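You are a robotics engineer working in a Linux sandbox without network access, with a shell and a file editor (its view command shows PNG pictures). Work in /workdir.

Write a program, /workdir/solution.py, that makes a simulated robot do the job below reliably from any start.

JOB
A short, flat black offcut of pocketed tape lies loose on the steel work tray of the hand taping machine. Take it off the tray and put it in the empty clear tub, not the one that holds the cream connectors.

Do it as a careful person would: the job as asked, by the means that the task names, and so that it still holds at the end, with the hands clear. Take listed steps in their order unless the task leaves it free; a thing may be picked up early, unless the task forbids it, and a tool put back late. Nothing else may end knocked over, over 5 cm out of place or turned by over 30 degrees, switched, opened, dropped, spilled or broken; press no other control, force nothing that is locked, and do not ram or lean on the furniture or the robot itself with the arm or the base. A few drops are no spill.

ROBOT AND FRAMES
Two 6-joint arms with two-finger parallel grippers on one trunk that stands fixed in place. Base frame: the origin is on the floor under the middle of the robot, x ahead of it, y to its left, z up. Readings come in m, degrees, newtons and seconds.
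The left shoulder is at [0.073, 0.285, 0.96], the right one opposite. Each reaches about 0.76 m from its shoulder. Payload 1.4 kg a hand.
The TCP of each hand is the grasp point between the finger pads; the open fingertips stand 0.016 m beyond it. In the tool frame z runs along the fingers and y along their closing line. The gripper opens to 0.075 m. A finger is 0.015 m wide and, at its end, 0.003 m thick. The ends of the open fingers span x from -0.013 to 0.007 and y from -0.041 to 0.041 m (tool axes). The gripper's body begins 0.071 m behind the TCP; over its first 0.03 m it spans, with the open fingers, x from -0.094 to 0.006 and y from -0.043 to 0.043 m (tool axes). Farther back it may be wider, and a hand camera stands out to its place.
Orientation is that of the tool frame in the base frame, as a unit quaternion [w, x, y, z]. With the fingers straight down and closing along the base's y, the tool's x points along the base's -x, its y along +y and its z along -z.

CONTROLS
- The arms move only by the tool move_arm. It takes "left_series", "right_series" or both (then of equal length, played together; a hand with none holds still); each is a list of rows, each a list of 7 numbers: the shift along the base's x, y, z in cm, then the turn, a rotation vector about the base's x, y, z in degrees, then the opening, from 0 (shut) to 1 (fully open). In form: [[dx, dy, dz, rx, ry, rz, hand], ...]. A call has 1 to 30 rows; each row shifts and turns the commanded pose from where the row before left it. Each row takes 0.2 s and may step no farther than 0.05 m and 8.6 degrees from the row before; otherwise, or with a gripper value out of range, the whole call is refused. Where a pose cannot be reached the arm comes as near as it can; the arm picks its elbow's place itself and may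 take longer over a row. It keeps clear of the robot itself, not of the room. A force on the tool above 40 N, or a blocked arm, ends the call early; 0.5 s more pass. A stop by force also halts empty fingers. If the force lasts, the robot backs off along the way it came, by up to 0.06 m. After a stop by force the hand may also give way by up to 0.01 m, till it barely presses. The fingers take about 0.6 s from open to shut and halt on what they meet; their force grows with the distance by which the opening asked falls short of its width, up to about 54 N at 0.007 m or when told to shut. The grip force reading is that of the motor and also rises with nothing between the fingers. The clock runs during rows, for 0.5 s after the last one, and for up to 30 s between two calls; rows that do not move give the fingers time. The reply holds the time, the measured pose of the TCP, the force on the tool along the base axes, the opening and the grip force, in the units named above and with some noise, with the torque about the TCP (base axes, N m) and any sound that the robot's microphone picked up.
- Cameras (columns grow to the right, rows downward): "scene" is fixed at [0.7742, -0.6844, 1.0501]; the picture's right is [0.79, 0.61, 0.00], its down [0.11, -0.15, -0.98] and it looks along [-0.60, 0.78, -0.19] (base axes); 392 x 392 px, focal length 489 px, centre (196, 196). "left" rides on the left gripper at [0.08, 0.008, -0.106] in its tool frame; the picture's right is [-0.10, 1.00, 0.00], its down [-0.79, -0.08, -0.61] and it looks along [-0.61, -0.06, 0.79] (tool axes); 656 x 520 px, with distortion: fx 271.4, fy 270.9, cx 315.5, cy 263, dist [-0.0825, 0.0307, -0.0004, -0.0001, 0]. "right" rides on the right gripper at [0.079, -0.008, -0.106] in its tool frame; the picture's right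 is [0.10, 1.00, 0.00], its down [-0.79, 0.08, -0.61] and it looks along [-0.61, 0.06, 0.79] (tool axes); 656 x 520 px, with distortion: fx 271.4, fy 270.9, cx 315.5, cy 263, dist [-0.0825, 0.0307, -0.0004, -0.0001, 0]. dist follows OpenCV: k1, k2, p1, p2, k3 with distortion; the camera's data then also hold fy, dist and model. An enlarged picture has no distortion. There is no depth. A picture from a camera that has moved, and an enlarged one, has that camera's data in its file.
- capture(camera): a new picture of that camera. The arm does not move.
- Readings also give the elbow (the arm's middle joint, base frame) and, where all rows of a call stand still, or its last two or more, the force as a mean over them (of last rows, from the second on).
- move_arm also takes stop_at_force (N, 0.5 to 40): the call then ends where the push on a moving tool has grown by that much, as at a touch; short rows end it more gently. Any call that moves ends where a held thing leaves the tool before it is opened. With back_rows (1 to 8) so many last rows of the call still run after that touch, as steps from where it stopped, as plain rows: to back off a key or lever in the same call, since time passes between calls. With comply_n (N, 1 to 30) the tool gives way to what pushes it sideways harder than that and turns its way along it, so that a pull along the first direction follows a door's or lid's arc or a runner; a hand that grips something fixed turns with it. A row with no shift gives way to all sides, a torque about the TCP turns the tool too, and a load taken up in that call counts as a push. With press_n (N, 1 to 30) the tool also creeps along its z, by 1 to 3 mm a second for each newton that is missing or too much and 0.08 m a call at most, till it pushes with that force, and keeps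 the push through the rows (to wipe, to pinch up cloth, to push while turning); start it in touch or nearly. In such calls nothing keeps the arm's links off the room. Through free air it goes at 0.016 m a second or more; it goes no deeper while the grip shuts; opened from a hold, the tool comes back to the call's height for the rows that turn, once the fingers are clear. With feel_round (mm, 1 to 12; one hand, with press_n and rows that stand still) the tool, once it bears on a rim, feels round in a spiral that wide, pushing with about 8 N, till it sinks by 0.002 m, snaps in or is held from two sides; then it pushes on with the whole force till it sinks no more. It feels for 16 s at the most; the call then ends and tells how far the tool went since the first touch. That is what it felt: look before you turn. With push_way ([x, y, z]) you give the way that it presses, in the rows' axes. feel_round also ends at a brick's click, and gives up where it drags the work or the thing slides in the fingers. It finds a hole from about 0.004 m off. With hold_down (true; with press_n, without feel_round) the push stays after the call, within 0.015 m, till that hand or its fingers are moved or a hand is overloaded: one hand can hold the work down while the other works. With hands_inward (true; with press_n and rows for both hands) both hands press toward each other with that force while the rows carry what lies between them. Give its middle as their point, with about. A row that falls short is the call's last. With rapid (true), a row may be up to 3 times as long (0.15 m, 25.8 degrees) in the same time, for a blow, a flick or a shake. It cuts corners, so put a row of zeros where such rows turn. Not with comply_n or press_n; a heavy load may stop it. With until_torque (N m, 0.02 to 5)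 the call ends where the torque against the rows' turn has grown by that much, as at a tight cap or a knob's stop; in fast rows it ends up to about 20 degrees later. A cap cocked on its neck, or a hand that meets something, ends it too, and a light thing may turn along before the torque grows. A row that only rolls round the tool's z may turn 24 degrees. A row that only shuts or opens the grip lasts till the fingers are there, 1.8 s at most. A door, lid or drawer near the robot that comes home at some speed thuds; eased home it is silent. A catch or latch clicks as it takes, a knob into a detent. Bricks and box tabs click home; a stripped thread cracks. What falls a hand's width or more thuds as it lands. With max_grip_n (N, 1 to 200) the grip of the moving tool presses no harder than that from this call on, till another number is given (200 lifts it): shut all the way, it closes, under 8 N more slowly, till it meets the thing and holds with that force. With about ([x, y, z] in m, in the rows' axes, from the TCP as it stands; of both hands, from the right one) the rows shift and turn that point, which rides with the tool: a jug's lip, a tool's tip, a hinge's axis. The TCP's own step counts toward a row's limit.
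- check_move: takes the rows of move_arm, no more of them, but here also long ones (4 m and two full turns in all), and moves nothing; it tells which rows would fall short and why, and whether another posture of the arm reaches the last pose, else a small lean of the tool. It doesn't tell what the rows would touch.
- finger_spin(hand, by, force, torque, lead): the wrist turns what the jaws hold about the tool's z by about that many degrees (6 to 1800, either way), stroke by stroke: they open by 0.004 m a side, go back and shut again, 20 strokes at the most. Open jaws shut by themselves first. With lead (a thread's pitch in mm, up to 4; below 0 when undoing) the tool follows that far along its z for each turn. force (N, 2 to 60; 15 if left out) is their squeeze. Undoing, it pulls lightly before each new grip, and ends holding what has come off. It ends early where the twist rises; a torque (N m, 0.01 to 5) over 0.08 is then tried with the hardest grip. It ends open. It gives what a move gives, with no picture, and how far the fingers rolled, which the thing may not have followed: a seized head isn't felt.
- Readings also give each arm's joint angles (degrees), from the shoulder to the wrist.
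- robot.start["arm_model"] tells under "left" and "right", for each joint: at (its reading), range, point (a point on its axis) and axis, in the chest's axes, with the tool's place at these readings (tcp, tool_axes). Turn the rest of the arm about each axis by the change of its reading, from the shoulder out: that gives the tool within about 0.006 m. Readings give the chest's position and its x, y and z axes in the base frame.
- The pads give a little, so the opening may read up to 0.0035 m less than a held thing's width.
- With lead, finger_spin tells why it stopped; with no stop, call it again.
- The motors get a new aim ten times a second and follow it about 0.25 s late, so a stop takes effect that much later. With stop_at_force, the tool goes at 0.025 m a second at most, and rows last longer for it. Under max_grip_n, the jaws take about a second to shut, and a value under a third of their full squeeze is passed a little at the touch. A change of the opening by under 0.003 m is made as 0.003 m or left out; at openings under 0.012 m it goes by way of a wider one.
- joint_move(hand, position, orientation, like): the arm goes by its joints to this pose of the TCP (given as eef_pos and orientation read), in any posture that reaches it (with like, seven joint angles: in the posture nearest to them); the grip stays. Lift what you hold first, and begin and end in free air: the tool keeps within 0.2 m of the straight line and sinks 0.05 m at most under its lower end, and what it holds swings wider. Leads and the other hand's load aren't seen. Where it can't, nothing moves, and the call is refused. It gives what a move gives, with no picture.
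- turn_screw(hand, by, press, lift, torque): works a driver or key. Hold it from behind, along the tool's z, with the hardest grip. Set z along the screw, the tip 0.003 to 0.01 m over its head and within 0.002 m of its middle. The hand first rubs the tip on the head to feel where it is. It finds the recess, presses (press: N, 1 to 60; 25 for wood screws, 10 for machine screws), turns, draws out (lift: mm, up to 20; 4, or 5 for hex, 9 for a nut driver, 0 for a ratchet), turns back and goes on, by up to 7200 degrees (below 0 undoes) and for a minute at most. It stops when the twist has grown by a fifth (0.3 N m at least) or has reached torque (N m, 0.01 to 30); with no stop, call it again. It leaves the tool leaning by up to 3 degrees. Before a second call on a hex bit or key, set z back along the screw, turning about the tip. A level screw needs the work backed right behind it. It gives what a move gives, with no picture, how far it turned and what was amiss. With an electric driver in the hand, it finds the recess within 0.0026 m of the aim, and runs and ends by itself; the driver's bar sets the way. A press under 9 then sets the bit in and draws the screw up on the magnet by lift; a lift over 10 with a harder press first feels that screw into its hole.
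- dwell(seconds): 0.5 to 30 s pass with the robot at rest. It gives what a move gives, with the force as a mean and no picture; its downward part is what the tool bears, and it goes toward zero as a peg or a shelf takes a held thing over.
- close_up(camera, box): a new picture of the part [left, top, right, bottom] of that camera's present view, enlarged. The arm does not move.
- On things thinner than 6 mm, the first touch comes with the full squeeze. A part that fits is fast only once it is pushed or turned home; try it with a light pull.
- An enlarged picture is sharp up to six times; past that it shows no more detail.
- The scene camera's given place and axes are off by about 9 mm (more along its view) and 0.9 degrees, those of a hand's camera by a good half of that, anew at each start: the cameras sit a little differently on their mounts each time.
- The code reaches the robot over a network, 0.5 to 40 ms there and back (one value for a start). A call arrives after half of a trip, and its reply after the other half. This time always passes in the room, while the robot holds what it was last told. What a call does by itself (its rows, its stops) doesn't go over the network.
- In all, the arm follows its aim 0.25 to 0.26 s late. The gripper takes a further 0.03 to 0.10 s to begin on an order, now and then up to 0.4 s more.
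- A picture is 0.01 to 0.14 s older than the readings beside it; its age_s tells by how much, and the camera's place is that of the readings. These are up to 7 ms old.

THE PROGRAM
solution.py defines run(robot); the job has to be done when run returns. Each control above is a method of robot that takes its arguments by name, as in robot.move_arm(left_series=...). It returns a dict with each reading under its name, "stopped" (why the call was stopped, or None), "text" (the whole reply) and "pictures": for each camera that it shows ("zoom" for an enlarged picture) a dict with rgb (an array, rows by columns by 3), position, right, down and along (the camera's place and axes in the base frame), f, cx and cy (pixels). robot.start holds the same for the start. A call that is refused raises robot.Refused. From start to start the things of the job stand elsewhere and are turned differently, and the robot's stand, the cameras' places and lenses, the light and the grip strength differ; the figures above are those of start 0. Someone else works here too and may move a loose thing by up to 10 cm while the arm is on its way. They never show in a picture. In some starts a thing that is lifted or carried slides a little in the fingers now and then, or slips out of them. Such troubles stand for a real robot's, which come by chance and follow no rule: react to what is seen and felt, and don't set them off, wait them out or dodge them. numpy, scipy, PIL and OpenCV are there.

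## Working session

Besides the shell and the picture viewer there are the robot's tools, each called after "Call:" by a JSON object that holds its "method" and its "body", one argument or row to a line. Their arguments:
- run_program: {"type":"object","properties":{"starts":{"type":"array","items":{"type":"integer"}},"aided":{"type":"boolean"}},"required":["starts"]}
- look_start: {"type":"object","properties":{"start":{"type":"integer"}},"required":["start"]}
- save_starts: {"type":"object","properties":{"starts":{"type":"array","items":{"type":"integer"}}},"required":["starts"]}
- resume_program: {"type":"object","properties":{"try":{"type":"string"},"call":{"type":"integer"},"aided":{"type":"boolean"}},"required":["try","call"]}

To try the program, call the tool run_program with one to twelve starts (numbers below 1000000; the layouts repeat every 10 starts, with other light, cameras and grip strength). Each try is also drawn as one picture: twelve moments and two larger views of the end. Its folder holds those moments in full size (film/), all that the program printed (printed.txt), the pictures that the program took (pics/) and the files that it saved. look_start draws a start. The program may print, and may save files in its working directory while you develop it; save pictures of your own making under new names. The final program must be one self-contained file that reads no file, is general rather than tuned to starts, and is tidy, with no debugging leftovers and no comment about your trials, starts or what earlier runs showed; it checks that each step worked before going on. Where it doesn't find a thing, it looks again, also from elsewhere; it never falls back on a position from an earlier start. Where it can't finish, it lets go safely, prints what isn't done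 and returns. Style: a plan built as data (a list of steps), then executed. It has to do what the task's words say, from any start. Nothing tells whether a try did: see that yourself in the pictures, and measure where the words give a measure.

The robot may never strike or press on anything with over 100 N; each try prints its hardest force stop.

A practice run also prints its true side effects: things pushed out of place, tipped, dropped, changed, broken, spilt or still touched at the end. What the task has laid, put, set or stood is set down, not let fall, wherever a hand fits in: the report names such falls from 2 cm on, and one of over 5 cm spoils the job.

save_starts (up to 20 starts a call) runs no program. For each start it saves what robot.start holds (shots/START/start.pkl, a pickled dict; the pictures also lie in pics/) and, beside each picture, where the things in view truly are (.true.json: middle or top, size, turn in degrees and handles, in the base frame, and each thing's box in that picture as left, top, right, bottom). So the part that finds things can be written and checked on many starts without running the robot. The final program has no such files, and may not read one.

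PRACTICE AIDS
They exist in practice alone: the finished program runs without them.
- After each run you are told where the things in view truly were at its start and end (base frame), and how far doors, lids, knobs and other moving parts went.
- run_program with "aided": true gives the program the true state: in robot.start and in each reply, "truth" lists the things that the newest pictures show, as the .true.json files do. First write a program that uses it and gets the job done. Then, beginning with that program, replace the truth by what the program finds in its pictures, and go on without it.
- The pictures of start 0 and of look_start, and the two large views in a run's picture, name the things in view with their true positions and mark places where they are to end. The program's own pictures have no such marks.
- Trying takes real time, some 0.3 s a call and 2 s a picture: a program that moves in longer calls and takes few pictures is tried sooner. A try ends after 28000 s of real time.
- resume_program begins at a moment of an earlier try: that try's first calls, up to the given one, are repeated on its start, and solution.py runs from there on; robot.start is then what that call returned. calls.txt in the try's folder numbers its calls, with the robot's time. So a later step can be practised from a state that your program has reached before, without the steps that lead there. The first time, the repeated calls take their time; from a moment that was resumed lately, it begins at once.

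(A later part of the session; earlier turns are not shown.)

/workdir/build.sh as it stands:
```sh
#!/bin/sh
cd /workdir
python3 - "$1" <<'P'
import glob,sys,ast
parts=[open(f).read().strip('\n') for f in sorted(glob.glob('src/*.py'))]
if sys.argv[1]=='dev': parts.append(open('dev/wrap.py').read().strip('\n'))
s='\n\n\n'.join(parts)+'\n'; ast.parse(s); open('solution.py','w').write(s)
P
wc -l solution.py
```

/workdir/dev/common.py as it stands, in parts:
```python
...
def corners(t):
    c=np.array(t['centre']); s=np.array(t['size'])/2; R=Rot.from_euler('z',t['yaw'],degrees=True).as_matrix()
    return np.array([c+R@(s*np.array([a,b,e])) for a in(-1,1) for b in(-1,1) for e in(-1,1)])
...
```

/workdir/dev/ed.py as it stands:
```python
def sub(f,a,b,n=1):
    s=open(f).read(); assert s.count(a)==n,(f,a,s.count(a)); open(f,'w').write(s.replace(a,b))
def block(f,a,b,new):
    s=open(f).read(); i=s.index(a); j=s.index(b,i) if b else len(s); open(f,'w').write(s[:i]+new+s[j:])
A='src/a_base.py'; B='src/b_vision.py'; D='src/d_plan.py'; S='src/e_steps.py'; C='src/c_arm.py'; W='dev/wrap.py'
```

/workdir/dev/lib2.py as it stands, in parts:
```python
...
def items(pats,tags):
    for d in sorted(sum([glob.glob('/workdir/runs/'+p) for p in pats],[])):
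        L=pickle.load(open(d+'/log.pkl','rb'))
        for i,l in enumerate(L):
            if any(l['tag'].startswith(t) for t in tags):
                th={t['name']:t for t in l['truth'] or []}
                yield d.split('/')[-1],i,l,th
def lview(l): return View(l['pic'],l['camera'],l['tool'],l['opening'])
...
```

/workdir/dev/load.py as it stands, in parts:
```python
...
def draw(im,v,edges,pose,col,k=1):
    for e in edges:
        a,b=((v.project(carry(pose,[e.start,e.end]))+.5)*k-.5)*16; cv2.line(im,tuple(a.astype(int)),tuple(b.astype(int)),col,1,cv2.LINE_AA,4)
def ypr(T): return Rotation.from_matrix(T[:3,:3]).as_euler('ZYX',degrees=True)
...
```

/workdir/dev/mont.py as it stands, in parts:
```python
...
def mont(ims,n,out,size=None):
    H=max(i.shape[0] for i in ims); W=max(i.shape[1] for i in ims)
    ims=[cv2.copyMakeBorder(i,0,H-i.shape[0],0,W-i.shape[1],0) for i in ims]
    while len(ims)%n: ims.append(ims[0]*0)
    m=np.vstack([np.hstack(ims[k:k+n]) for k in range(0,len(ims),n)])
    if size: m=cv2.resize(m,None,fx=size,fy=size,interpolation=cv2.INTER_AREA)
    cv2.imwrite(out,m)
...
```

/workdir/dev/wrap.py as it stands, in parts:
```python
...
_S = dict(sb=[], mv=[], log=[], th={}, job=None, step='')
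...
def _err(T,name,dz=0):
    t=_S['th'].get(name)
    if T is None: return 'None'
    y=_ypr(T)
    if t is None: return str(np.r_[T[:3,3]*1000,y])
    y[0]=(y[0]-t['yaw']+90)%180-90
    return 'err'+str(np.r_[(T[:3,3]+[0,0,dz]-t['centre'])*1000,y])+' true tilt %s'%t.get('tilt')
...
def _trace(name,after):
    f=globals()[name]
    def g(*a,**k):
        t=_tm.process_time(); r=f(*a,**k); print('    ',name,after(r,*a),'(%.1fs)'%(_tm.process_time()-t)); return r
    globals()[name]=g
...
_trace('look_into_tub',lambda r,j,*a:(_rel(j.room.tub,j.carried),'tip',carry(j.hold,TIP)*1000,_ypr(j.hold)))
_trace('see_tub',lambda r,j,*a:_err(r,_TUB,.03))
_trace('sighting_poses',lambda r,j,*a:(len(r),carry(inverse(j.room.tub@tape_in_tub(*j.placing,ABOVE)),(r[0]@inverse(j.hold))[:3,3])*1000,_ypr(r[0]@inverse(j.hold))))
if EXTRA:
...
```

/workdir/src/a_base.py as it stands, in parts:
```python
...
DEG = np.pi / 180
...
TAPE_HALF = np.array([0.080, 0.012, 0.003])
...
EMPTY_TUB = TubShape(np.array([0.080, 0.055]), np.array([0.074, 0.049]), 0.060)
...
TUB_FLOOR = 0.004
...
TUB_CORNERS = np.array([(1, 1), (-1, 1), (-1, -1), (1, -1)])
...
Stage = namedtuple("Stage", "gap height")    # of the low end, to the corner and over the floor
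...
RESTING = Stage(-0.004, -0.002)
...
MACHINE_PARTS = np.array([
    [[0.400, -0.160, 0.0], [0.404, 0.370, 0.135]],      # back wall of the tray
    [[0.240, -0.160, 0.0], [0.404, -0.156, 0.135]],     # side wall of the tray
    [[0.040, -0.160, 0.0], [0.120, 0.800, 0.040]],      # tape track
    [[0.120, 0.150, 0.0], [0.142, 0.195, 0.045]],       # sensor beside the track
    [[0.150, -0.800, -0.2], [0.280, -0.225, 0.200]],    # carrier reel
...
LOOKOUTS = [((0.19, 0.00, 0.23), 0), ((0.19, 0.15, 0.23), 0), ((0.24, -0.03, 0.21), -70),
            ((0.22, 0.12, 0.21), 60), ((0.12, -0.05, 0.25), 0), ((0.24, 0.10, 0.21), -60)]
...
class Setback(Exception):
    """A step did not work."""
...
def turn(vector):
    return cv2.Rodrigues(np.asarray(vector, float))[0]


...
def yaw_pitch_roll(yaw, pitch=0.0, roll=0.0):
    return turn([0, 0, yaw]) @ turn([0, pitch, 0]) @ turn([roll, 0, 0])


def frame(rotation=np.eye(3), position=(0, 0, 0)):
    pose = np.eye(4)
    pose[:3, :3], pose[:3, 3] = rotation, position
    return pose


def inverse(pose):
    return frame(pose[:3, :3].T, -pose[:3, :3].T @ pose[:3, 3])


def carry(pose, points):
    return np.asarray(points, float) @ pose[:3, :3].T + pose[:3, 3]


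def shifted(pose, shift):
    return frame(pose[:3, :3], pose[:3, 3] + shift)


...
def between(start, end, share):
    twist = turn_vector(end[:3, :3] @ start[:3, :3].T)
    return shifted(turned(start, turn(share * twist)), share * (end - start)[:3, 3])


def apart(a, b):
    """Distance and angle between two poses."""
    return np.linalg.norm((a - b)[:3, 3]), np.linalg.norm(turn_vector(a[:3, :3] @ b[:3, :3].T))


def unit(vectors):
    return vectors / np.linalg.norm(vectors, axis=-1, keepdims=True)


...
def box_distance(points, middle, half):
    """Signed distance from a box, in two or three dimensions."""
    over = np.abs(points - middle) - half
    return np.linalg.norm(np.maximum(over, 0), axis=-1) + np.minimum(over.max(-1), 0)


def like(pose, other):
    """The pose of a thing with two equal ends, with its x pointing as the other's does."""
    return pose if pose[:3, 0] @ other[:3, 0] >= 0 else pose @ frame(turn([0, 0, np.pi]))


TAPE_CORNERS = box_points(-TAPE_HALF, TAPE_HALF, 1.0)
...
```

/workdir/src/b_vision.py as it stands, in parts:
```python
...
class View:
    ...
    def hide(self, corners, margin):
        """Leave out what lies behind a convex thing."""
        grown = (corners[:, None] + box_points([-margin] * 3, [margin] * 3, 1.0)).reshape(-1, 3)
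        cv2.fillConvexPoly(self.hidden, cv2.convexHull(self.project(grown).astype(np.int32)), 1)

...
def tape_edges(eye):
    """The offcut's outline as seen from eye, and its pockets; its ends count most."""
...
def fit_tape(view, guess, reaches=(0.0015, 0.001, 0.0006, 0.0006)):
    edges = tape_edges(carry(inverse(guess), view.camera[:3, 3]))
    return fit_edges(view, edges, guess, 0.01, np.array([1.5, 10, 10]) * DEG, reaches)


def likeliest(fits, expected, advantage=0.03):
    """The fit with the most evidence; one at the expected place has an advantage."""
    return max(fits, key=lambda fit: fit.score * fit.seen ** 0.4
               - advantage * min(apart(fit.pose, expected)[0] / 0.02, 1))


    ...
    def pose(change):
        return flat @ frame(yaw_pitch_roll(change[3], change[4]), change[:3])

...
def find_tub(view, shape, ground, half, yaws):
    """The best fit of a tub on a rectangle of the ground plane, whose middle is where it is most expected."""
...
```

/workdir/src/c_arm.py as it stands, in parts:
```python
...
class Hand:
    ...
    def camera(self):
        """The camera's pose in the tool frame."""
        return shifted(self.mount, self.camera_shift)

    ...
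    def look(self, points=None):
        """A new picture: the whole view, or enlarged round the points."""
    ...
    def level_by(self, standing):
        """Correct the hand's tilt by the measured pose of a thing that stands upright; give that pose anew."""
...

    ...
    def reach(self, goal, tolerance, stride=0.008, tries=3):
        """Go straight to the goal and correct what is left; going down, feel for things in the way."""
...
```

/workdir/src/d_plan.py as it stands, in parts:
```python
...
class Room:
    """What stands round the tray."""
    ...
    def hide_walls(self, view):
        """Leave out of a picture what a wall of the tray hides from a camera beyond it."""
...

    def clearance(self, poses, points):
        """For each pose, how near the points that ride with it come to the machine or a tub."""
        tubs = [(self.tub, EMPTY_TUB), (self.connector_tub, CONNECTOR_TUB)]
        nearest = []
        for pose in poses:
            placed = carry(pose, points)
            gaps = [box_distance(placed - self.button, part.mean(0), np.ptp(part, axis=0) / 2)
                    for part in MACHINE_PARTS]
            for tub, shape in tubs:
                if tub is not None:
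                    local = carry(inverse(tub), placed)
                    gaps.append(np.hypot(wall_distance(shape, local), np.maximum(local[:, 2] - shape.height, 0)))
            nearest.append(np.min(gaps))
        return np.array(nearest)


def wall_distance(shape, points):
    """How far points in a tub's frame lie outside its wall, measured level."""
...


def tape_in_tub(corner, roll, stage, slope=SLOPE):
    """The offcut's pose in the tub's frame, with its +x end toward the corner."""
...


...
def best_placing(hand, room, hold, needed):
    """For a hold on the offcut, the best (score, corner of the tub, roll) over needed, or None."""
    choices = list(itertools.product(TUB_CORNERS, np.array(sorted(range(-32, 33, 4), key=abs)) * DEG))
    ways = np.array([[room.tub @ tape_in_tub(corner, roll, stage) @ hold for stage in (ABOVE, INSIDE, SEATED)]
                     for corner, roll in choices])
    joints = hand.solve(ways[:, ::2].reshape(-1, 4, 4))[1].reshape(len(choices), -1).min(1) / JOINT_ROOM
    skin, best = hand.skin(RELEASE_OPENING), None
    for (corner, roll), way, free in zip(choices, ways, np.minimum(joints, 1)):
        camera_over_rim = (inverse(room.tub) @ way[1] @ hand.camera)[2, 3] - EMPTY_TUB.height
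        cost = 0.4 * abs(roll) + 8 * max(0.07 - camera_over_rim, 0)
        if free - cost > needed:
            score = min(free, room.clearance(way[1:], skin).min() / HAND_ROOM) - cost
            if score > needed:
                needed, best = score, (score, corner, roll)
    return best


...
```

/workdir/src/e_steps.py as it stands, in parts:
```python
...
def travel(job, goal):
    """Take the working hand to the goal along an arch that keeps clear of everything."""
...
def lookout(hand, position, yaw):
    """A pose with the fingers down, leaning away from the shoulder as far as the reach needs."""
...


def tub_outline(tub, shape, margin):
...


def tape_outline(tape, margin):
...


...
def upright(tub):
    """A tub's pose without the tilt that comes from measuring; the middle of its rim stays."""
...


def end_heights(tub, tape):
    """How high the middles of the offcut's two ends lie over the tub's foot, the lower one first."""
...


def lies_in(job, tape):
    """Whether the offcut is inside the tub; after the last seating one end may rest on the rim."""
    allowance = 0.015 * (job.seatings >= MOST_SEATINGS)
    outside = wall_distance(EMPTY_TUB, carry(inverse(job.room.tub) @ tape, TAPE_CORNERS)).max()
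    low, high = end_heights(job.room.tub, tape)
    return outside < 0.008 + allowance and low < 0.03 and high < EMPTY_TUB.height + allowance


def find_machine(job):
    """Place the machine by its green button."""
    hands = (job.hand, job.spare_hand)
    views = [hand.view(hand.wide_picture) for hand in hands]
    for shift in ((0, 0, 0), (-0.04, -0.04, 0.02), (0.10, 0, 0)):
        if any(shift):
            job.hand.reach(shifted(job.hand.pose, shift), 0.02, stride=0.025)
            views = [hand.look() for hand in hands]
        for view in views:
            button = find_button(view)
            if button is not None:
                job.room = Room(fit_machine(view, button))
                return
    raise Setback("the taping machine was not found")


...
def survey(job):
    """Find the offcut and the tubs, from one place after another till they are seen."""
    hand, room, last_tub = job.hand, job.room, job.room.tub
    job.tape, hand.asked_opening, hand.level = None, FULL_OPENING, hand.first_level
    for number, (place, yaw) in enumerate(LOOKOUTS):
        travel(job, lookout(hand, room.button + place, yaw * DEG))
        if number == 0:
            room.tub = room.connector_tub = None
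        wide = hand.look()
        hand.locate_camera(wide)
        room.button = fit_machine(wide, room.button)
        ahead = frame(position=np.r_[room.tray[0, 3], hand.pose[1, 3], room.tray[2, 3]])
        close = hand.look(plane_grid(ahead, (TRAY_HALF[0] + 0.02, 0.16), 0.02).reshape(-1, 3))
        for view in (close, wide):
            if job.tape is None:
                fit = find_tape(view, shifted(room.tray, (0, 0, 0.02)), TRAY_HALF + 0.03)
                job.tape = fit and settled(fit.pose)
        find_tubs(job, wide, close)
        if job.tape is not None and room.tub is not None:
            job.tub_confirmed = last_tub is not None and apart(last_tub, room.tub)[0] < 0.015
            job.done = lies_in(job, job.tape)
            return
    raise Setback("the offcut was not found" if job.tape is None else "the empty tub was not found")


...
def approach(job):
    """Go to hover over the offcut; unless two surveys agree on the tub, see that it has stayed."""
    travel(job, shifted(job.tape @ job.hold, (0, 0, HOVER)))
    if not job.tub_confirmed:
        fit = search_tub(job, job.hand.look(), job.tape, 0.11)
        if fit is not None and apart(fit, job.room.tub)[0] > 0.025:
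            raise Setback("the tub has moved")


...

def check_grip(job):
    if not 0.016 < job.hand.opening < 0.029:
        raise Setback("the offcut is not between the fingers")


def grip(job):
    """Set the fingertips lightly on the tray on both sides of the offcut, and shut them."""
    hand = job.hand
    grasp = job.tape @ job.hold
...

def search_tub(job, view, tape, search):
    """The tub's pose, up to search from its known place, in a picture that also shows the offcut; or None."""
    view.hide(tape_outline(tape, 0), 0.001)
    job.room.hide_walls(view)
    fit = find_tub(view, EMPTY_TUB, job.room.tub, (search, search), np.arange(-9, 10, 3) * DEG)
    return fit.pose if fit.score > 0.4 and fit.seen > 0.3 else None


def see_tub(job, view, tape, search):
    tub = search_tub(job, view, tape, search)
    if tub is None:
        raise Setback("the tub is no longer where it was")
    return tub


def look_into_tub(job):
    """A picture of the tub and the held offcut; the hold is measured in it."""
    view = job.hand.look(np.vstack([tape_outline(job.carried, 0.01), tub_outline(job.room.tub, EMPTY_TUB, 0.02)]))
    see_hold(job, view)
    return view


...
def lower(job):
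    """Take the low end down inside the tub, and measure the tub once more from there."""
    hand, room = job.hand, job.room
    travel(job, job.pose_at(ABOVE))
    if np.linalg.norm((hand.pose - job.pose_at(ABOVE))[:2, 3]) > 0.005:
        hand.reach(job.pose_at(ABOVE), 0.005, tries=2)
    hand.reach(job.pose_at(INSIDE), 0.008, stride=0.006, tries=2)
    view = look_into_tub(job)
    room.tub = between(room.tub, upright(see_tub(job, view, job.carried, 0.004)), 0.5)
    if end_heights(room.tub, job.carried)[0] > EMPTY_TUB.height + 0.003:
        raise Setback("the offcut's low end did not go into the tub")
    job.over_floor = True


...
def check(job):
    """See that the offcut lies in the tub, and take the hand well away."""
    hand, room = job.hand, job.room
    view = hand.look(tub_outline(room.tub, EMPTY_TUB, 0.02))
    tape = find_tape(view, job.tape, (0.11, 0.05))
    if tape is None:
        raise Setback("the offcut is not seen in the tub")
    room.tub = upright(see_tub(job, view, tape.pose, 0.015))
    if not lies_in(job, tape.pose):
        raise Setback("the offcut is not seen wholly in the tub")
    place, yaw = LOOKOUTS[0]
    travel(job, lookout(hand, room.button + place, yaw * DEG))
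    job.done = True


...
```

```bash
cd /workdir && cp -r src src_v4 && cat > /tmp/e1.py <<'E'
exec(open('dev/ed.py').read())
sub(D,'''    def clearance(self, poses, points):
''','''    def screens(self, camera, point):
        """Whether a wall of the tray stands between a camera and a point."""
        sight = np.linspace(camera[:3, 3], point, 40) - self.button
        return any(box_distance(sight, wall.mean(0), np.ptp(wall, axis=0) / 2).min() < 0.006
                   for wall in MACHINE_PARTS[:2])

    def clearance(self, poses, points):
''')
sub(D,'''        if free - cost > needed:
            score =''','''        if free - cost > needed:
            cost += 0.15 * room.screens(way[1] @ hand.camera, room.tub[:3, 3])
            score =''')
sub(S,'''    check_grip(job)
    fit = find_tape(view, job.carried, (0.11, 0.03), advantage=0.1)
    if fit is None or apart(fit.pose, job.carried)[0] > 0.035:
        raise Setback("the offcut is not seen in the fingers")
''','''    check_grip(job)
    job.room.hide_walls(view)
    fit = find_tape(view, job.carried, (0.11, 0.03), advantage=0.1)
    if fit is None or apart(fit.pose, job.carried)[0] > 0.035:
        if job.room.screens(view.camera, carry(job.carried, TAPE_HALF * (1, 0, 0))):
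            return
        raise Setback("the offcut is not seen in the fingers")
''')
block(S,'def search_tub(','def look_into_tub(','')
sub(S,'''def lies_in(job, tape):''','''def search_tub(job, view, tape, search):
    """The best fit of the tub, up to search from its known place, in a picture that also shows the offcut."""
    view.hide(tape_outline(tape, 0), 0.001)
    job.room.hide_walls(view)
    return find_tub(view, EMPTY_TUB, job.room.tub, (search, search), np.arange(-9, 10, 3) * DEG)


def convincing(job, tub):
    """Whether a fit of the tub can be trusted; at the known place less evidence will do."""
    distance, angle = apart(tub.pose, job.room.tub)
    return tub.seen > 0.3 and tub.score > (0.33 if distance < 0.012 and angle < 4 * DEG else 0.4)


def lies_in(job, tape):''')
sub(S,'''def find_machine(job):''','''def seen_in_tub(job):
    """Look whether the offcut rests in the tub, toward any of its corners."""
    room = job.room
    view = job.hand.look(tub_outline(room.tub, EMPTY_TUB, 0.02))
    room.hide_walls(view)
    rests = [room.tub @ tape_in_tub(corner, 0, RESTING) for corner in TUB_CORNERS]
    fits = [fit for fit in (find_tape(view, rest, (0.11, 0.05), advantage=0.1) for rest in rests) if fit]
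    if not fits:
        return False
    tub = search_tub(job, view, fits[0].pose, 0.015)
    if convincing(job, tub):
        room.tub = upright(tub.pose)
    best = max(fit.score for fit in fits)
    return convincing(job, tub) and any(fit.score > best - 0.12 and lies_in(job, fit.pose) for fit in fits)


def find_machine(job):''')
sub(S,'''            job.done = lies_in(job, job.tape)
''','''            job.done = apart(job.tape, room.tub)[0] < 0.06 and seen_in_tub(job)
''')
sub(S,'''        fit = search_tub(job, job.hand.look(), job.tape, 0.11)
        if fit is not None and apart(fit, job.room.tub)[0] > 0.025:
''','''        tub = search_tub(job, job.hand.look(), job.tape, 0.11)
        if convincing(job, tub) and apart(tub.pose, job.room.tub)[0] > 0.025:
''')
sub(S,'''        if tub is None:
            misses += 1
            continue
        expected, room.tub = room.tub, job.hand.level_by(tub)
''','''        if not convincing(job, tub):
            misses += 1
            continue
        expected, room.tub = room.tub, job.hand.level_by(tub.pose)
''')
sub(S,'''"""Take the low end down inside the tub, and measure the tub once more from there."""''','''"""Take the low end down inside the tub; where the tub shows from there, measure it once more."""''')
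sub(S,'''    view = look_into_tub(job)
    room.tub = between(room.tub, upright(see_tub(job, view, job.carried, 0.004)), 0.5)
''','''    tub = search_tub(job, look_into_tub(job), job.carried, 0.004)
    if convincing(job, tub):
        room.tub = between(room.tub, upright(tub.pose), 0.5)
    elif tub.seen > 0.45 and tub.score < 0.3:
        raise Setback("the tub is no longer where it was")
''')
block(S,'''    hand, room = job.hand, job.room
    view = hand.look(tub_outline(room.tub, EMPTY_TUB, 0.02))
    tape = find_tape''','''    job.done = True''','''    if not seen_in_tub(job):
        raise Setback("the offcut is not seen wholly in the tub")
    place, yaw = LOOKOUTS[0]
    travel(job, lookout(job.hand, job.room.button + place, yaw * DEG))
''')
sub(W,"_trace('see_tub',lambda r,j,*a:_err(r,_TUB,.03))\n","_trace('seen_in_tub',lambda r,j,*a:r)\n")
E
python3 /tmp/e1.py && cat > dev/t43.py <<'E'
exec(open('/workdir/dev/lib2.py').read())
import types
def fake(l,v,seatings=1):
    room=Room(l['button']); room.tub=l['tub']
    return types.SimpleNamespace(room=room,seatings=seatings,hand=types.SimpleNamespace(look=lambda p=None:v))
_ft=find_tape; FT=[]
def find_tape(*a,**k):
    r=_ft(*a,**k); FT.append(r); return r
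def rel(tub,f):
    if f is None: return 'None'
    return '%.2f/%.2f o%.0f %s'%(f.score,f.seen,1000*wall_distance(EMPTY_TUB,carry(inverse(tub)@f.pose,TAPE_CORNERS)).max(),(1000*end_heights(tub,f.pose)).astype(int))
if __name__=='__main__':
  for d,i,l,th in items(['012*','018*'],['check']):
    FT.clear(); j=fake(l,lview(l)); r=seen_in_tub(j); print(d[5:],i,r,' | '.join(rel(j.room.tub,f) for f in FT))
  L=pickle.load(open('runs/018_start60/log.pkl','rb'))
  for i in (21,27,31,37,41,67,73):
    l=dict(L[i]); l['tub']=L[i+1]['tub'] if i+1<len(L) and L[i+1]['tub'] is not None else L[64]['tub']
    FT.clear(); j=fake(l,lview(l)); r=seen_in_tub(j); print(i,r,' | '.join(rel(j.room.tub,f) for f in FT))
E
time python3 dev/t43.py
```

```text
tart50 10 True 0.68/0.89 o0 [ 8 44] | 0.64/0.89 o0 [ 8 45] | 0.39/1.00 o9 [11 33] | 0.65/0.89 o-1 [ 7 44]
tart51 10 True 0.60/0.67 o-0 [ 7 45] | 0.64/0.67 o-0 [ 7 45] | 0.61/0.67 o-1 [ 6 45] | 0.42/0.67 o4 [21 46]
tart52 10 True 0.60/0.75 o1 [ 7 44] | 0.56/0.76 o1 [ 2 45] | 0.34/0.93 o16 [ 3 57] | 0.54/0.75 o1 [12 44]
tart53 10 True 0.66/0.75 o3 [ 8 47] | 0.70/0.76 o3 [ 8 46] | 0.67/0.76 o2 [ 6 47] | 0.39/0.85 o1 [19 53]
tart54 11 True 0.67/0.80 o-0 [ 5 45] | 0.68/0.80 o-0 [ 6 44] | 0.64/0.79 o-0 [ 7 45] | 0.69/0.80 o-0 [ 6 44]
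tart55 10 True 0.66/0.64 o-0 [ 5 46] | 0.69/0.64 o-0 [ 6 45] | 0.65/0.64 o-0 [ 7 46] | 0.42/0.65 o3 [20 47]
tart56 15 True 0.67/0.68 o0 [ 7 46] | 0.68/0.68 o0 [ 8 46] | 0.67/0.68 o-0 [ 6 46] | 0.44/0.70 o3 [20 47]
tart57 10 True 0.65/0.71 o14 [ 5 42] | 0.68/0.80 o-0 [ 8 45] | 0.66/0.80 o-1 [ 7 45] | 0.39/0.89 o8 [12 41]
tart58 18 True 0.62/0.73 o0 [ 6 45] | 0.62/0.73 o0 [ 4 45] | 0.37/0.84 o14 [ 3 45] | 0.54/0.73 o2 [12 46]
tart59 10 True 0.43/1.00 o3 [13 49] | 0.73/1.00 o-0 [ 7 45] | 0.74/1.00 o-1 [ 7 45] | 0.73/1.00 o-1 [ 7 45]
tart60 18 True 0.44/0.82 o7 [20 60] | 0.53/0.84 o1 [ 9 45] | 0.55/0.84 o-0 [ 8 45] | 0.54/0.84 o-0 [ 6 46]
tart62 11 True 0.55/0.79 o0 [11 42] | None | 0.36/0.88 o15 [ 6 46] | 0.49/0.77 o4 [19 42]
tart63 16 True 0.68/0.67 o-0 [ 7 46] | 0.72/0.67 o-0 [ 7 45] | 0.68/0.67 o-0 [ 3 46] | 0.36/0.76 o8 [12 44]
tart66 11 True 0.67/0.70 o-0 [ 6 46] | 0.69/0.70 o-1 [ 8 46] | 0.68/0.70 o-1 [ 7 46] | 0.44/0.70 o5 [22 45]
tart67 11 True 0.65/0.77 o-0 [ 6 46] | 0.67/0.77 o-1 [ 7 46] | 0.64/0.77 o-1 [ 5 46] | 0.39/0.95 o13 [18 58]
tart69 11 True 0.50/1.00 o8 [25 38] | 0.76/0.89 o-1 [ 6 45] | 0.77/0.89 o-1 [ 7 45] | 0.71/0.79 o13 [ 3 41]
tart70 11 True 0.66/0.85 o0 [ 8 44] | 0.63/0.84 o0 [ 9 44] | 0.38/0.94 o11 [ 7 33] | 0.65/0.84 o-0 [ 8 44]
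tart71 16 True 0.67/0.76 o0 [ 5 45] | 0.69/0.76 o0 [ 5 44] | 0.63/0.76 o-0 [ 6 45] | 0.38/0.82 o7 [ 8 62]
tart72 11 True 0.60/0.52 o14 [ 6 42] | 0.67/0.61 o-1 [ 5 45] | 0.59/0.59 o1 [11 47] | 0.42/0.70 o9 [26 37]
tart73 11 True 0.66/0.68 o0 [ 6 45] | 0.70/0.68 o0 [ 7 45] | 0.67/0.68 o0 [ 5 45] | 0.44/0.68 o5 [22 39]
tart77 16 True 0.40/0.84 o5 [17 36] | 0.60/0.82 o1 [ 8 40] | 0.59/0.82 o1 [ 7 41] | None
21 True 0.66/0.74 o10 [-6 23] | 0.63/0.74 o13 [-8 14] | 0.66/0.74 o11 [-7 20] | 0.56/0.76 o7 [-3 34]
27 True 0.66/0.72 o10 [-7 23] | 0.63/0.72 o13 [-8 15] | 0.66/0.72 o11 [-7 20] | 0.55/0.72 o7 [-2 36]
31 True 0.66/0.72 o11 [-7 22] | 0.63/0.72 o13 [-8 15] | 0.66/0.72 o11 [-7 20] | 0.55/0.72 o6 [-1 37]
37 False 0.66/0.72 o10 [-7 23] | 0.64/0.72 o13 [-9 15] | 0.66/0.72 o11 [-8 20] | 0.54/0.72 o6 [-1 38]
41 True 0.66/0.72 o11 [-6 24] | 0.63/0.72 o13 [-9 14] | 0.66/0.72 o11 [-8 20] | 0.54/0.72 o6 [-1 37]
67 True 0.66/0.72 o11 [-7 22] | 0.64/0.72 o13 [-9 15] | 0.66/0.72 o11 [-7 20] | 0.55/0.72 o6 [-1 37]
73 True 0.52/1.00 o3 [ 0 41] | 0.51/1.00 o5 [-2 35] | 0.52/1.00 o3 [ 0 40] | 0.49/1.00 o3 [ 1 42]
real	1m4.143s
user	0m57.492s
sys	0m6.842s
```

```bash
cd /workdir && cat > dev/t44.py <<'E'
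exec(open('/workdir/dev/t43.py').read().split("if __name__")[0])
L=pickle.load(open('runs/018_start60/log.pkl','rb'))
l=dict(L[21]); l['tub']=L[22]['tub']; v=lview(l); j=fake(l,v); seen_in_tub(j)
th={t['name']:t for t in l['truth']}
print(err(j.room.tub,th[TUB],.03),th['tape sample'],th[TUB])
eb=err(j.room.tub,th[TUB],.03)[:3]/1000
t=th['tape sample']
true=like(frame(yaw_pitch_roll(t['yaw']*DEG,0),np.array(t['centre'])+eb),FT[3].pose); true=true@frame(turn([0,np.sign(ypr(FT[3].pose)[1])*14*DEG,0]))
f=fit_tape(lview(l),true); print(f.score,err(f.pose,t))
ims=[]
for p in (FT[0].pose,FT[3].pose,true,f.pose):
    print(err(p,t))
    im=cv2.resize(v.rgb[:,:,::-1],None,fx=2,fy=2,interpolation=cv2.INTER_CUBIC); draw(im,v,tape_edges(carry(inverse(p),v.camera[:3,3])),p,(0,0,255),2); ims.append(im[250:750,200:1200])
mont(ims,2,'t.png',.8)
E
python3 dev/t44.py
```

```text
[-2.7 20.8 -5.3 -0.7  0.   0. ] {'name': 'tape sample', 'centre': [0.499, -0.162, 0.762], 'size': [0.16, 0.024, 0.006], 'yaw': -57.0, 'tilt': 14, 'foot_top_z': [0.74, 0.784]} {'name': 'near hand taper reject tub', 'centre': [0.5, -0.163, 0.766], 'size': [0.16, 0.11, 0.06], 'yaw': 93.0, 'tilt': 0, 'foot_top_z': [0.736, 0.796]}
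0.6582484713927178 [  6.6  20.6 -20.3  -2.1 -11.9   0. ]
[  8.4  20.3 -23.2  -2.7  10.9  -0.1]
[  4.   21.3 -15.6  -1.2 -13.6  11.4]
[ -2.7  20.8  -5.3   0.  -14.   -0. ]
[  6.6  20.6 -20.3  -2.1 -11.9   0. ]
```

View /workdir/t.png

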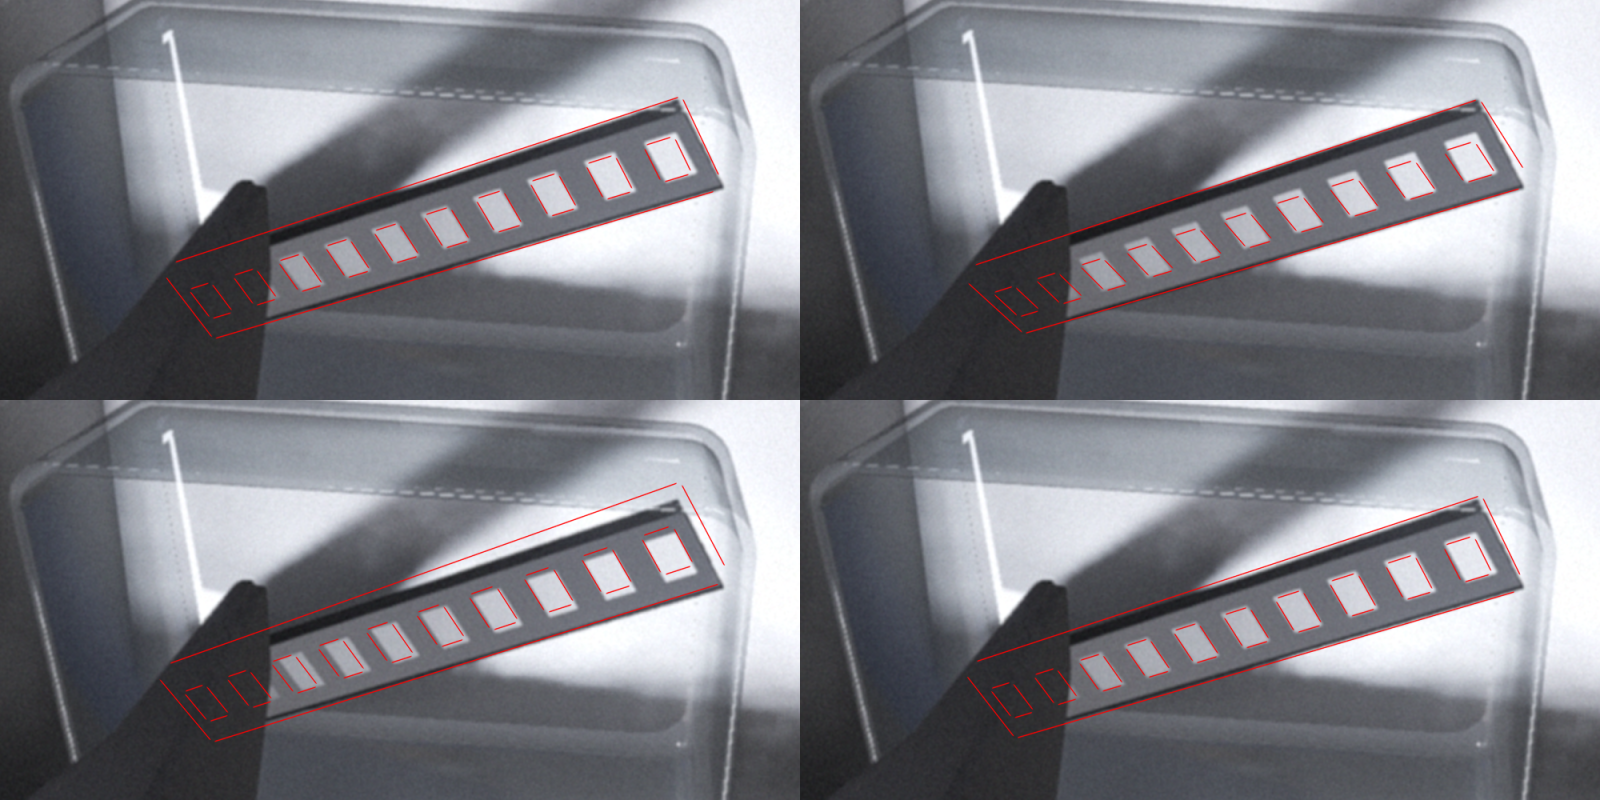

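```bash
cd /workdir && cat > /tmp/e2.py <<'E'
exec(open('dev/ed.py').read())
block(S,'''    tub = search_tub(job, view, fits[0].pose, 0.015)''','''def find_machine(job):''','''    tape = likeliest(fits, room.tub).pose
    tub = search_tub(job, view, tape, 0.015)
    if not convincing(job, tub):
        return False
    room.tub = upright(tub.pose)
    # A picture tells distance least well: what seems to lie under the floor is nearer to the camera.
    sunk = max(TUB_FLOOR + TAPE_HALF[2] - end_heights(room.tub, tape)[0], 0)
    return lies_in(job, shifted(tape, sunk * unit((view.camera - tape)[:3, 3])))


''')
E
python3 /tmp/e2.py && sed -i "s/^if __name__=='__main__':/_li=lies_in\ndef lies_in(j,t): print('     ',rel(j.room.tub,Fit(t,0,0)),end=' '); return _li(j,t)\nif __name__=='__main__':/; s/,' | '.join(rel(j.room.tub,f) for f in FT))/)/" dev/t43.py && python3 dev/t43.py
cat > dev/t45.py <<'E'
exec(open('/workdir/dev/lib2.py').read())
import types
for d,i,l,th in items(['018_start61'],['lower']):
    v=lview(l); room=Room(l['button']); room.hide_walls(v); g=l['tool']@inverse(l['hold'])
    f=find_tape(v,g,(.11,.03),advantage=.1)
    print(i,room.screens(v.camera,carry(g,TAPE_HALF*(1,0,0))),room.screens(v.camera,l['tub'][:3,3]),f and ('%.2f %.2f'%(f.score,f.seen),carry(inverse(g),f.pose[:3,3])*1000,ypr(inverse(g)@like(f.pose,g))))
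E
python3 dev/t45.py
```

```text
      0.00/0.00 o0 [ 8 44] tart50 10 True
      0.00/0.00 o-0 [ 7 45] tart51 10 True
      0.00/0.00 o1 [ 7 44] tart52 10 True
      0.00/0.00 o3 [ 8 46] tart53 10 True
      0.00/0.00 o-1 [ 6 45] tart54 11 True
      0.00/0.00 o-0 [ 6 46] tart55 10 True
      0.00/0.00 o0 [ 8 46] tart56 15 True
      0.00/0.00 o-0 [ 8 45] tart57 10 True
      0.00/0.00 o-0 [ 6 45] tart58 18 True
      0.00/0.00 o-0 [ 7 45] tart59 10 True
      0.00/0.00 o-0 [ 8 45] tart60 18 True
      0.00/0.00 o0 [11 42] tart62 11 True
      0.00/0.00 o-0 [ 7 45] tart63 16 True
      0.00/0.00 o-1 [ 8 46] tart66 11 True
      0.00/0.00 o-1 [ 7 46] tart67 11 True
      0.00/0.00 o-1 [ 7 45] tart69 11 True
      0.00/0.00 o0 [ 8 44] tart70 11 True
      0.00/0.00 o-0 [ 6 46] tart71 16 True
      0.00/0.00 o-1 [ 6 46] tart72 11 True
      0.00/0.00 o0 [ 7 45] tart73 11 True
      0.00/0.00 o1 [ 8 40] tart77 16 True
      0.00/0.00 o3 [ 4 35] 21 True
      0.00/0.00 o3 [ 4 33] 27 True
      0.00/0.00 o3 [ 4 33] 31 True
      0.00/0.00 o3 [ 4 33] 37 True
      0.00/0.00 o3 [ 4 35] 41 True
      0.00/0.00 o3 [ 4 33] 67 True
      0.00/0.00 o0 [ 6 47] 73 True
14 True True None
16 True True ('0.55 0.36', array([ 0.5, -0. ,  0.5]), array([-0. , -0.1,  0. ]))
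18 True True None
20 True True None
29 True True None
31 True True ('0.52 0.37', array([ 0.5, -0.1, -0.4]), array([-0.2,  1.8, -0.4]))
33 True True None
35 True True None
44 True True None
46 True True ('0.54 0.42', array([ 1.9, -0. ,  1.7]), array([-0.1, -0.7, -0. ]))
48 True True None
```

```bash
cd /workdir && cat > /tmp/e3.py <<'E'
exec(open('dev/ed.py').read())
sub(W,"_J=Job\n","""EARLY=0
if EARLY:
    _seat=seat
    def seat(job):
        if _S.get('early'): return _seat(job)
        _S['early']=1
        job.hand.reach(job.room.tub@tape_in_tub(*job.placing,Stage(.02,.014),19*DEG)@job.hold,.003,tries=2)
    PLAN=[s._replace(action=seat) if s.action is _seat else s for s in PLAN]
_J=Job
""")
E
python3 /tmp/e3.py && ./build.sh dev
```

```text
1421 solution.py
```

Call:
{"method": "run_program", "body": {
  "starts": [60,61,81,91,80,90],
  "aided": true
}}

```text
start 60: the program ran to its end; ended at 66 s after 34 calls; force stops 0; side effects: none; picture: runs/019_start60/film.png
truly, at the start (base frame, m): tape sample middle [0.38, -0.175, 0.739], turned -73.0 degrees; near hand taper reject tub middle [0.492, -0.16, 0.766], turned 96.0 degrees; bent-pin connector middle [0.418, 0.045, 0.747], turned -83.0 degrees; near hand taper feed button middle [0.198, -0.09, 0.718], slid to -0.0 (shut 0.0, open 0.004); bent-pin connector middle [0.418, 0.083, 0.747], turned -84.0 degrees; connector middle [0.413, 0.124, 0.747], turned -84.0 degrees; connector feed tub middle [0.44, 0.105, 0.758], turned -86.0 degrees; bent-pin connector middle [0.469, 0.048, 0.747], turned -95.0 degrees; bent-pin connector middle [0.466, 0.087, 0.747], turned -91.0 degrees; connector middle [0.411, 0.163, 0.747], turned -77.0 degrees; connector middle [0.462, 0.128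, 0.747], turned -86.0 degrees; connector middle [0.461, 0.166, 0.747], turned -77.0 degrees; near hand taper carrier tape reel middle [0.404, -0.65, 0.75], turned to 0.0 degrees (shut 0.0, open 360.0)
truly, at the end (base frame, m): tape sample middle [0.487, -0.16, 0.762], turned 124.0 degrees; near hand taper reject tub middle [0.485, -0.159, 0.766], turned 94.0 degrees; bent-pin connector middle [0.418, 0.045, 0.747], turned -83.0 degrees; bent-pin connector middle [0.469, 0.048, 0.747], turned -95.0 degrees; bent-pin connector middle [0.418, 0.083, 0.747], turned -84.0 degrees; bent-pin connector middle [0.466, 0.087, 0.747], turned -91.0 degrees; connector feed tub middle [0.44, 0.105, 0.758], turned -86.0 degrees; near hand taper feed button middle [0.198, -0.09, 0.718], slid to -0.0 (shut 0.0, open 0.004); connector middle [0.413, 0.124, 0.747], turned -84.0 degrees; connector middle [0.462, 0.128, 0.747], turned -86.0 degrees; connector middle [0.411, 0.163, 0.747], turned -77.0 degrees; connector middle [0.461, 0.166, 0.747], turned -77.0 degrees
truly, parts that move: near hand taper feed button slides from 0 (shut) to 4 (open) mm: -0 at the start, -0 to -0 on the way, -0 at the end; near hand taper carrier tape reel turns from 0 (shut) to 360 (open) degrees: 0 at the start, 0 to 0 on the way, 0 at the end; near hand taper heat dial turns from 0 (shut) to 210 (open) degrees: 140 at the start, 140 to 140 on the way, 140 at the end
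SETBACKS [] True

start 61: the program ran to its end; ended at 84 s after 45 calls; force stops 0; side effects: none; picture: runs/019_start61/film.png
truly, at the start (base frame, m): tape sample middle [0.427, -0.08, 0.739], turned 103.0 degrees; near hand taper reject tub middle [0.573, -0.095, 0.766], turned -98.0 degrees; near hand taper feed button middle [0.248, -0.04, 0.718], slid to -0.0 (shut 0.0, open 0.004); bent-pin connector middle [0.468, 0.12, 0.747], turned -83.0 degrees; bent-pin connector middle [0.468, 0.158, 0.747], turned -84.0 degrees; connector middle [0.463, 0.199, 0.747], turned -84.0 degrees; connector feed tub middle [0.49, 0.18, 0.758], turned -86.0 degrees; bent-pin connector middle [0.519, 0.123, 0.747], turned -95.0 degrees; connector middle [0.461, 0.238, 0.747], turned -77.0 degrees; bent-pin connector middle [0.516, 0.162, 0.747], turned -91.0 degrees; connector middle [0.512, 0.203, 0.747], turned -86.0 degrees; connector middle [0.511, 0.241, 0.747], turned -77.0 degrees
truly, at the end (base frame, m): tape sample middle [0.57, -0.099, 0.762], turned 52.0 degrees; near hand taper reject tub middle [0.569, -0.1, 0.766], turned -98.0 degrees; bent-pin connector middle [0.468, 0.12, 0.747], turned -83.0 degrees; bent-pin connector middle [0.519, 0.123, 0.747], turned -95.0 degrees; bent-pin connector middle [0.468, 0.158, 0.747], turned -84.0 degrees; bent-pin connector middle [0.516, 0.162, 0.747], turned -91.0 degrees; near hand taper feed button middle [0.248, -0.04, 0.718], slid to -0.0 (shut 0.0, open 0.004); connector feed tub middle [0.49, 0.18, 0.758], turned -86.0 degrees; connector middle [0.463, 0.199, 0.747], turned -84.0 degrees; connector middle [0.512, 0.203, 0.747], turned -86.0 degrees; connector middle [0.461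, 0.238, 0.747], turned -77.0 degrees; connector middle [0.511, 0.241, 0.747], turned -77.0 degrees
truly, parts that move: near hand taper feed button slides from 0 (shut) to 4 (open) mm: -0 at the start, -0 to -0 on the way, -0 at the end
SETBACKS ['the offcut has moved'] True

start 81: the program ran to its end; ended at 61 s after 33 calls; force stops 0; side effects: none; picture: runs/019_start81/film.png
truly, at the start (base frame, m): tape sample middle [0.427, -0.08, 0.739], turned 103.0 degrees; near hand taper reject tub middle [0.573, -0.095, 0.766], turned -98.0 degrees; near hand taper feed button middle [0.248, -0.04, 0.718], slid to -0.0 (shut 0.0, open 0.004); bent-pin connector middle [0.468, 0.12, 0.747], turned -83.0 degrees; bent-pin connector middle [0.468, 0.158, 0.747], turned -84.0 degrees; connector middle [0.463, 0.199, 0.747], turned -84.0 degrees; connector feed tub middle [0.49, 0.18, 0.758], turned -86.0 degrees; connector middle [0.461, 0.238, 0.747], turned -77.0 degrees; bent-pin connector middle [0.519, 0.123, 0.747], turned -95.0 degrees; bent-pin connector middle [0.516, 0.162, 0.747], turned -91.0 degrees; connector middle [0.512, 0.203, 0.747], turned -86.0 degrees; connector middle [0.511, 0.241, 0.747], turned -77.0 degrees
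truly, at the end (base frame, m): tape sample middle [0.568, -0.095, 0.762], turned 110.0 degrees; near hand taper reject tub middle [0.566, -0.093, 0.766], turned -100.0 degrees; bent-pin connector middle [0.468, 0.12, 0.747], turned -83.0 degrees; bent-pin connector middle [0.519, 0.123, 0.747], turned -95.0 degrees; bent-pin connector middle [0.468, 0.158, 0.747], turned -84.0 degrees; bent-pin connector middle [0.516, 0.162, 0.747], turned -91.0 degrees; connector feed tub middle [0.49, 0.18, 0.758], turned -86.0 degrees; near hand taper feed button middle [0.248, -0.04, 0.718], slid to -0.0 (shut 0.0, open 0.004); connector middle [0.463, 0.199, 0.747], turned -84.0 degrees; connector middle [0.512, 0.203, 0.747], turned -86.0 degrees; connector middle [0.461, 0.238, 0.747], turned -77.0 degrees; connector middle [0.511, 0.241, 0.747], turned -77.0 degrees
truly, parts that move: near hand taper feed button slides from 0 (shut) to 4 (open) mm: -0 at the start, -0 to -0 on the way, -0 at the end
SETBACKS [] True

start 91: the program ran to its end; ended at 76 s after 41 calls; force stops 0; side effects: none; picture: runs/019_start91/film.png
truly, at the start (base frame, m): tape sample middle [0.427, -0.08, 0.739], turned 103.0 degrees; near hand taper reject tub middle [0.573, -0.095, 0.766], turned -98.0 degrees; near hand taper feed button middle [0.248, -0.04, 0.718], slid to -0.0 (shut 0.0, open 0.004); bent-pin connector middle [0.468, 0.12, 0.747], turned -83.0 degrees; bent-pin connector middle [0.468, 0.158, 0.747], turned -84.0 degrees; connector middle [0.463, 0.199, 0.747], turned -84.0 degrees; connector feed tub middle [0.49, 0.18, 0.758], turned -86.0 degrees; connector middle [0.461, 0.238, 0.747], turned -77.0 degrees; bent-pin connector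 middle [0.519, 0.123, 0.747], turned -95.0 degrees; bent-pin connector middle [0.516, 0.162, 0.747], turned -91.0 degrees; connector middle [0.512, 0.203, 0.747], turned -86.0 degrees; connector middle [0.511, 0.241, 0.747], turned -77.0 degrees
truly, at the end (base frame, m): tape sample middle [0.573, -0.098, 0.762], turned 53.0 degrees; near hand taper reject tub middle [0.571, -0.1, 0.766], turned -98.0 degrees; bent-pin connector middle [0.468, 0.12, 0.747], turned -83.0 degrees; bent-pin connector middle [0.519, 0.123, 0.747], turned -95.0 degrees; bent-pin connector middle [0.468, 0.158, 0.747], turned -84.0 degrees; bent-pin connector middle [0.516, 0.162, 0.747], turned -91.0 degrees; connector feed tub middle [0.49, 0.18, 0.758], turned -86.0 degrees; near hand taper feed button middle [0.248, -0.04, 0.718], slid to -0.0 (shut 0.0, open 0.004); connector middle [0.463, 0.199, 0.747], turned -84.0 degrees; connector middle [0.512, 0.203, 0.747], turned -86.0 degrees; connector middle [0.461, 0.238, 0.747], turned -77.0 degrees; connector middle [0.511, 0.241, 0.747], turned -77.0 degrees
truly, parts that move: near hand taper feed button slides from 0 (shut) to 4 (open) mm: -0 at the start, -0 to -0 on the way, -0 at the end
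SETBACKS ['the offcut is no longer where it was'] True

start 80: the program ran to its end; ended at 67 s after 33 calls; force stops 0; side effects: none; picture: runs/019_start80/film.png
truly, at the start (base frame, m): tape sample middle [0.38, -0.175, 0.739], turned -73.0 degrees; near hand taper reject tub middle [0.492, -0.16, 0.766], turned 96.0 degrees; bent-pin connector middle [0.418, 0.045, 0.747], turned -83.0 degrees; bent-pin connector middle [0.418, 0.083, 0.747], turned -84.0 degrees; near hand taper feed button middle [0.198, -0.09, 0.718], slid to -0.0 (shut 0.0, open 0.004); connector middle [0.413, 0.124, 0.747], turned -84.0 degrees; connector feed tub middle [0.44, 0.105, 0.758], turned -86.0 degrees; bent-pin connector middle [0.469, 0.048, 0.747], turned -95.0 degrees; bent-pin connector middle [0.466, 0.087, 0.747], turned -91.0 degrees; connector middle [0.411, 0.163, 0.747], turned -77.0 degrees; connector middle [0.462, 0.128, 0.747], turned -86.0 degrees; connector middle [0.461, 0.166, 0.747], turned -77.0 degrees; near hand taper carrier tape reel middle [0.404, -0.65, 0.75], turned to 0.0 degrees (shut 0.0, open 360.0)
truly, at the end (base frame, m): tape sample middle [0.487, -0.16, 0.762], turned 124.0 degrees; near hand taper reject tub middle [0.486, -0.159, 0.766], turned 94.0 degrees; bent-pin connector middle [0.418, 0.045, 0.747], turned -83.0 degrees; bent-pin connector middle [0.469, 0.048, 0.747], turned -95.0 degrees; bent-pin connector middle [0.418, 0.083, 0.747], turned -84.0 degrees; bent-pin connector middle [0.466, 0.087, 0.747], turned -91.0 degrees; connector feed tub middle [0.44, 0.105, 0.758], turned -86.0 degrees; near hand taper feed button middle [0.198, -0.09, 0.718], slid to -0.0 (shut 0.0, open 0.004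); connector middle [0.413, 0.124, 0.747], turned -84.0 degrees; connector middle [0.462, 0.128, 0.747], turned -86.0 degrees; connector middle [0.411, 0.163, 0.747], turned -77.0 degrees; connector middle [0.461, 0.166, 0.747], turned -77.0 degrees
truly, parts that move: near hand taper feed button slides from 0 (shut) to 4 (open) mm: -0 at the start, -0 to -0 on the way, -0 at the end; near hand taper carrier tape reel turns from 0 (shut) to 360 (open) degrees: 0 at the start, 0 to 0 on the way, 0 at the end; near hand taper heat dial turns from 0 (shut) to 210 (open) degrees: 140 at the start, 140 to 140 on the way, 140 at the end
SETBACKS [] True

start 90: the program ran to its end; ended at 89 s after 49 calls; force stops 0; side effects: none; picture: runs/019_start90/film.png
truly, at the start (base frame, m): tape sample middle [0.38, -0.175, 0.739], turned -73.0 degrees; near hand taper reject tub middle [0.492, -0.16, 0.766], turned 96.0 degrees; bent-pin connector middle [0.418, 0.045, 0.747], turned -83.0 degrees; near hand taper feed button middle [0.198, -0.09, 0.718], slid to -0.0 (shut 0.0, open 0.004); bent-pin connector middle [0.418, 0.083, 0.747], turned -84.0 degrees; connector middle [0.413, 0.124, 0.747], turned -84.0 degrees; connector feed tub middle [0.44, 0.105, 0.758], turned -86.0 degrees; bent-pin connector middle [0.469, 0.048, 0.747], turned -95.0 degrees; bent-pin connector middle [0.466, 0.087, 0.747], turned -91.0 degrees; connector middle [0.411, 0.163, 0.747], turned -77.0 degrees; connector middle [0.462, 0.128, 0.747], turned -86.0 degrees; connector middle [0.461, 0.166, 0.747], turned -77.0 degrees
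truly, at the end (base frame, m): tape sample middle [0.475, -0.149, 0.762], turned 129.0 degrees; near hand taper reject tub middle [0.473, -0.148, 0.766], turned 100.0 degrees; bent-pin connector middle [0.418, 0.045, 0.747], turned -83.0 degrees; bent-pin connector middle [0.469, 0.048, 0.747], turned -95.0 degrees; bent-pin connector middle [0.418, 0.083, 0.747], turned -84.0 degrees; bent-pin connector middle [0.466, 0.087, 0.747], turned -91.0 degrees; connector feed tub middle [0.44, 0.105, 0.758], turned -86.0 degrees; near hand taper feed button middle [0.198, -0.09, 0.718], slid to -0.0 (shut 0.0, open 0.004); connector middle [0.413, 0.124, 0.747], turned -84.0 degrees; connector middle [0.462, 0.128, 0.747], turned -86.0 degrees; connector middle [0.411, 0.163, 0.747], turned -77.0 degrees; connector middle [0.461, 0.166, 0.747], turned -77.0 degrees
truly, parts that move: near hand taper feed button slides from 0 (shut) to 4 (open) mm: -0 at the start, -0 to -0 on the way, -0 at the end; near hand taper heat dial turns from 0 (shut) to 210 (open) degrees: 140 at the start, 140 to 140 on the way, 140 at the end
SETBACKS ['something is in the way below the hand'] True
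```

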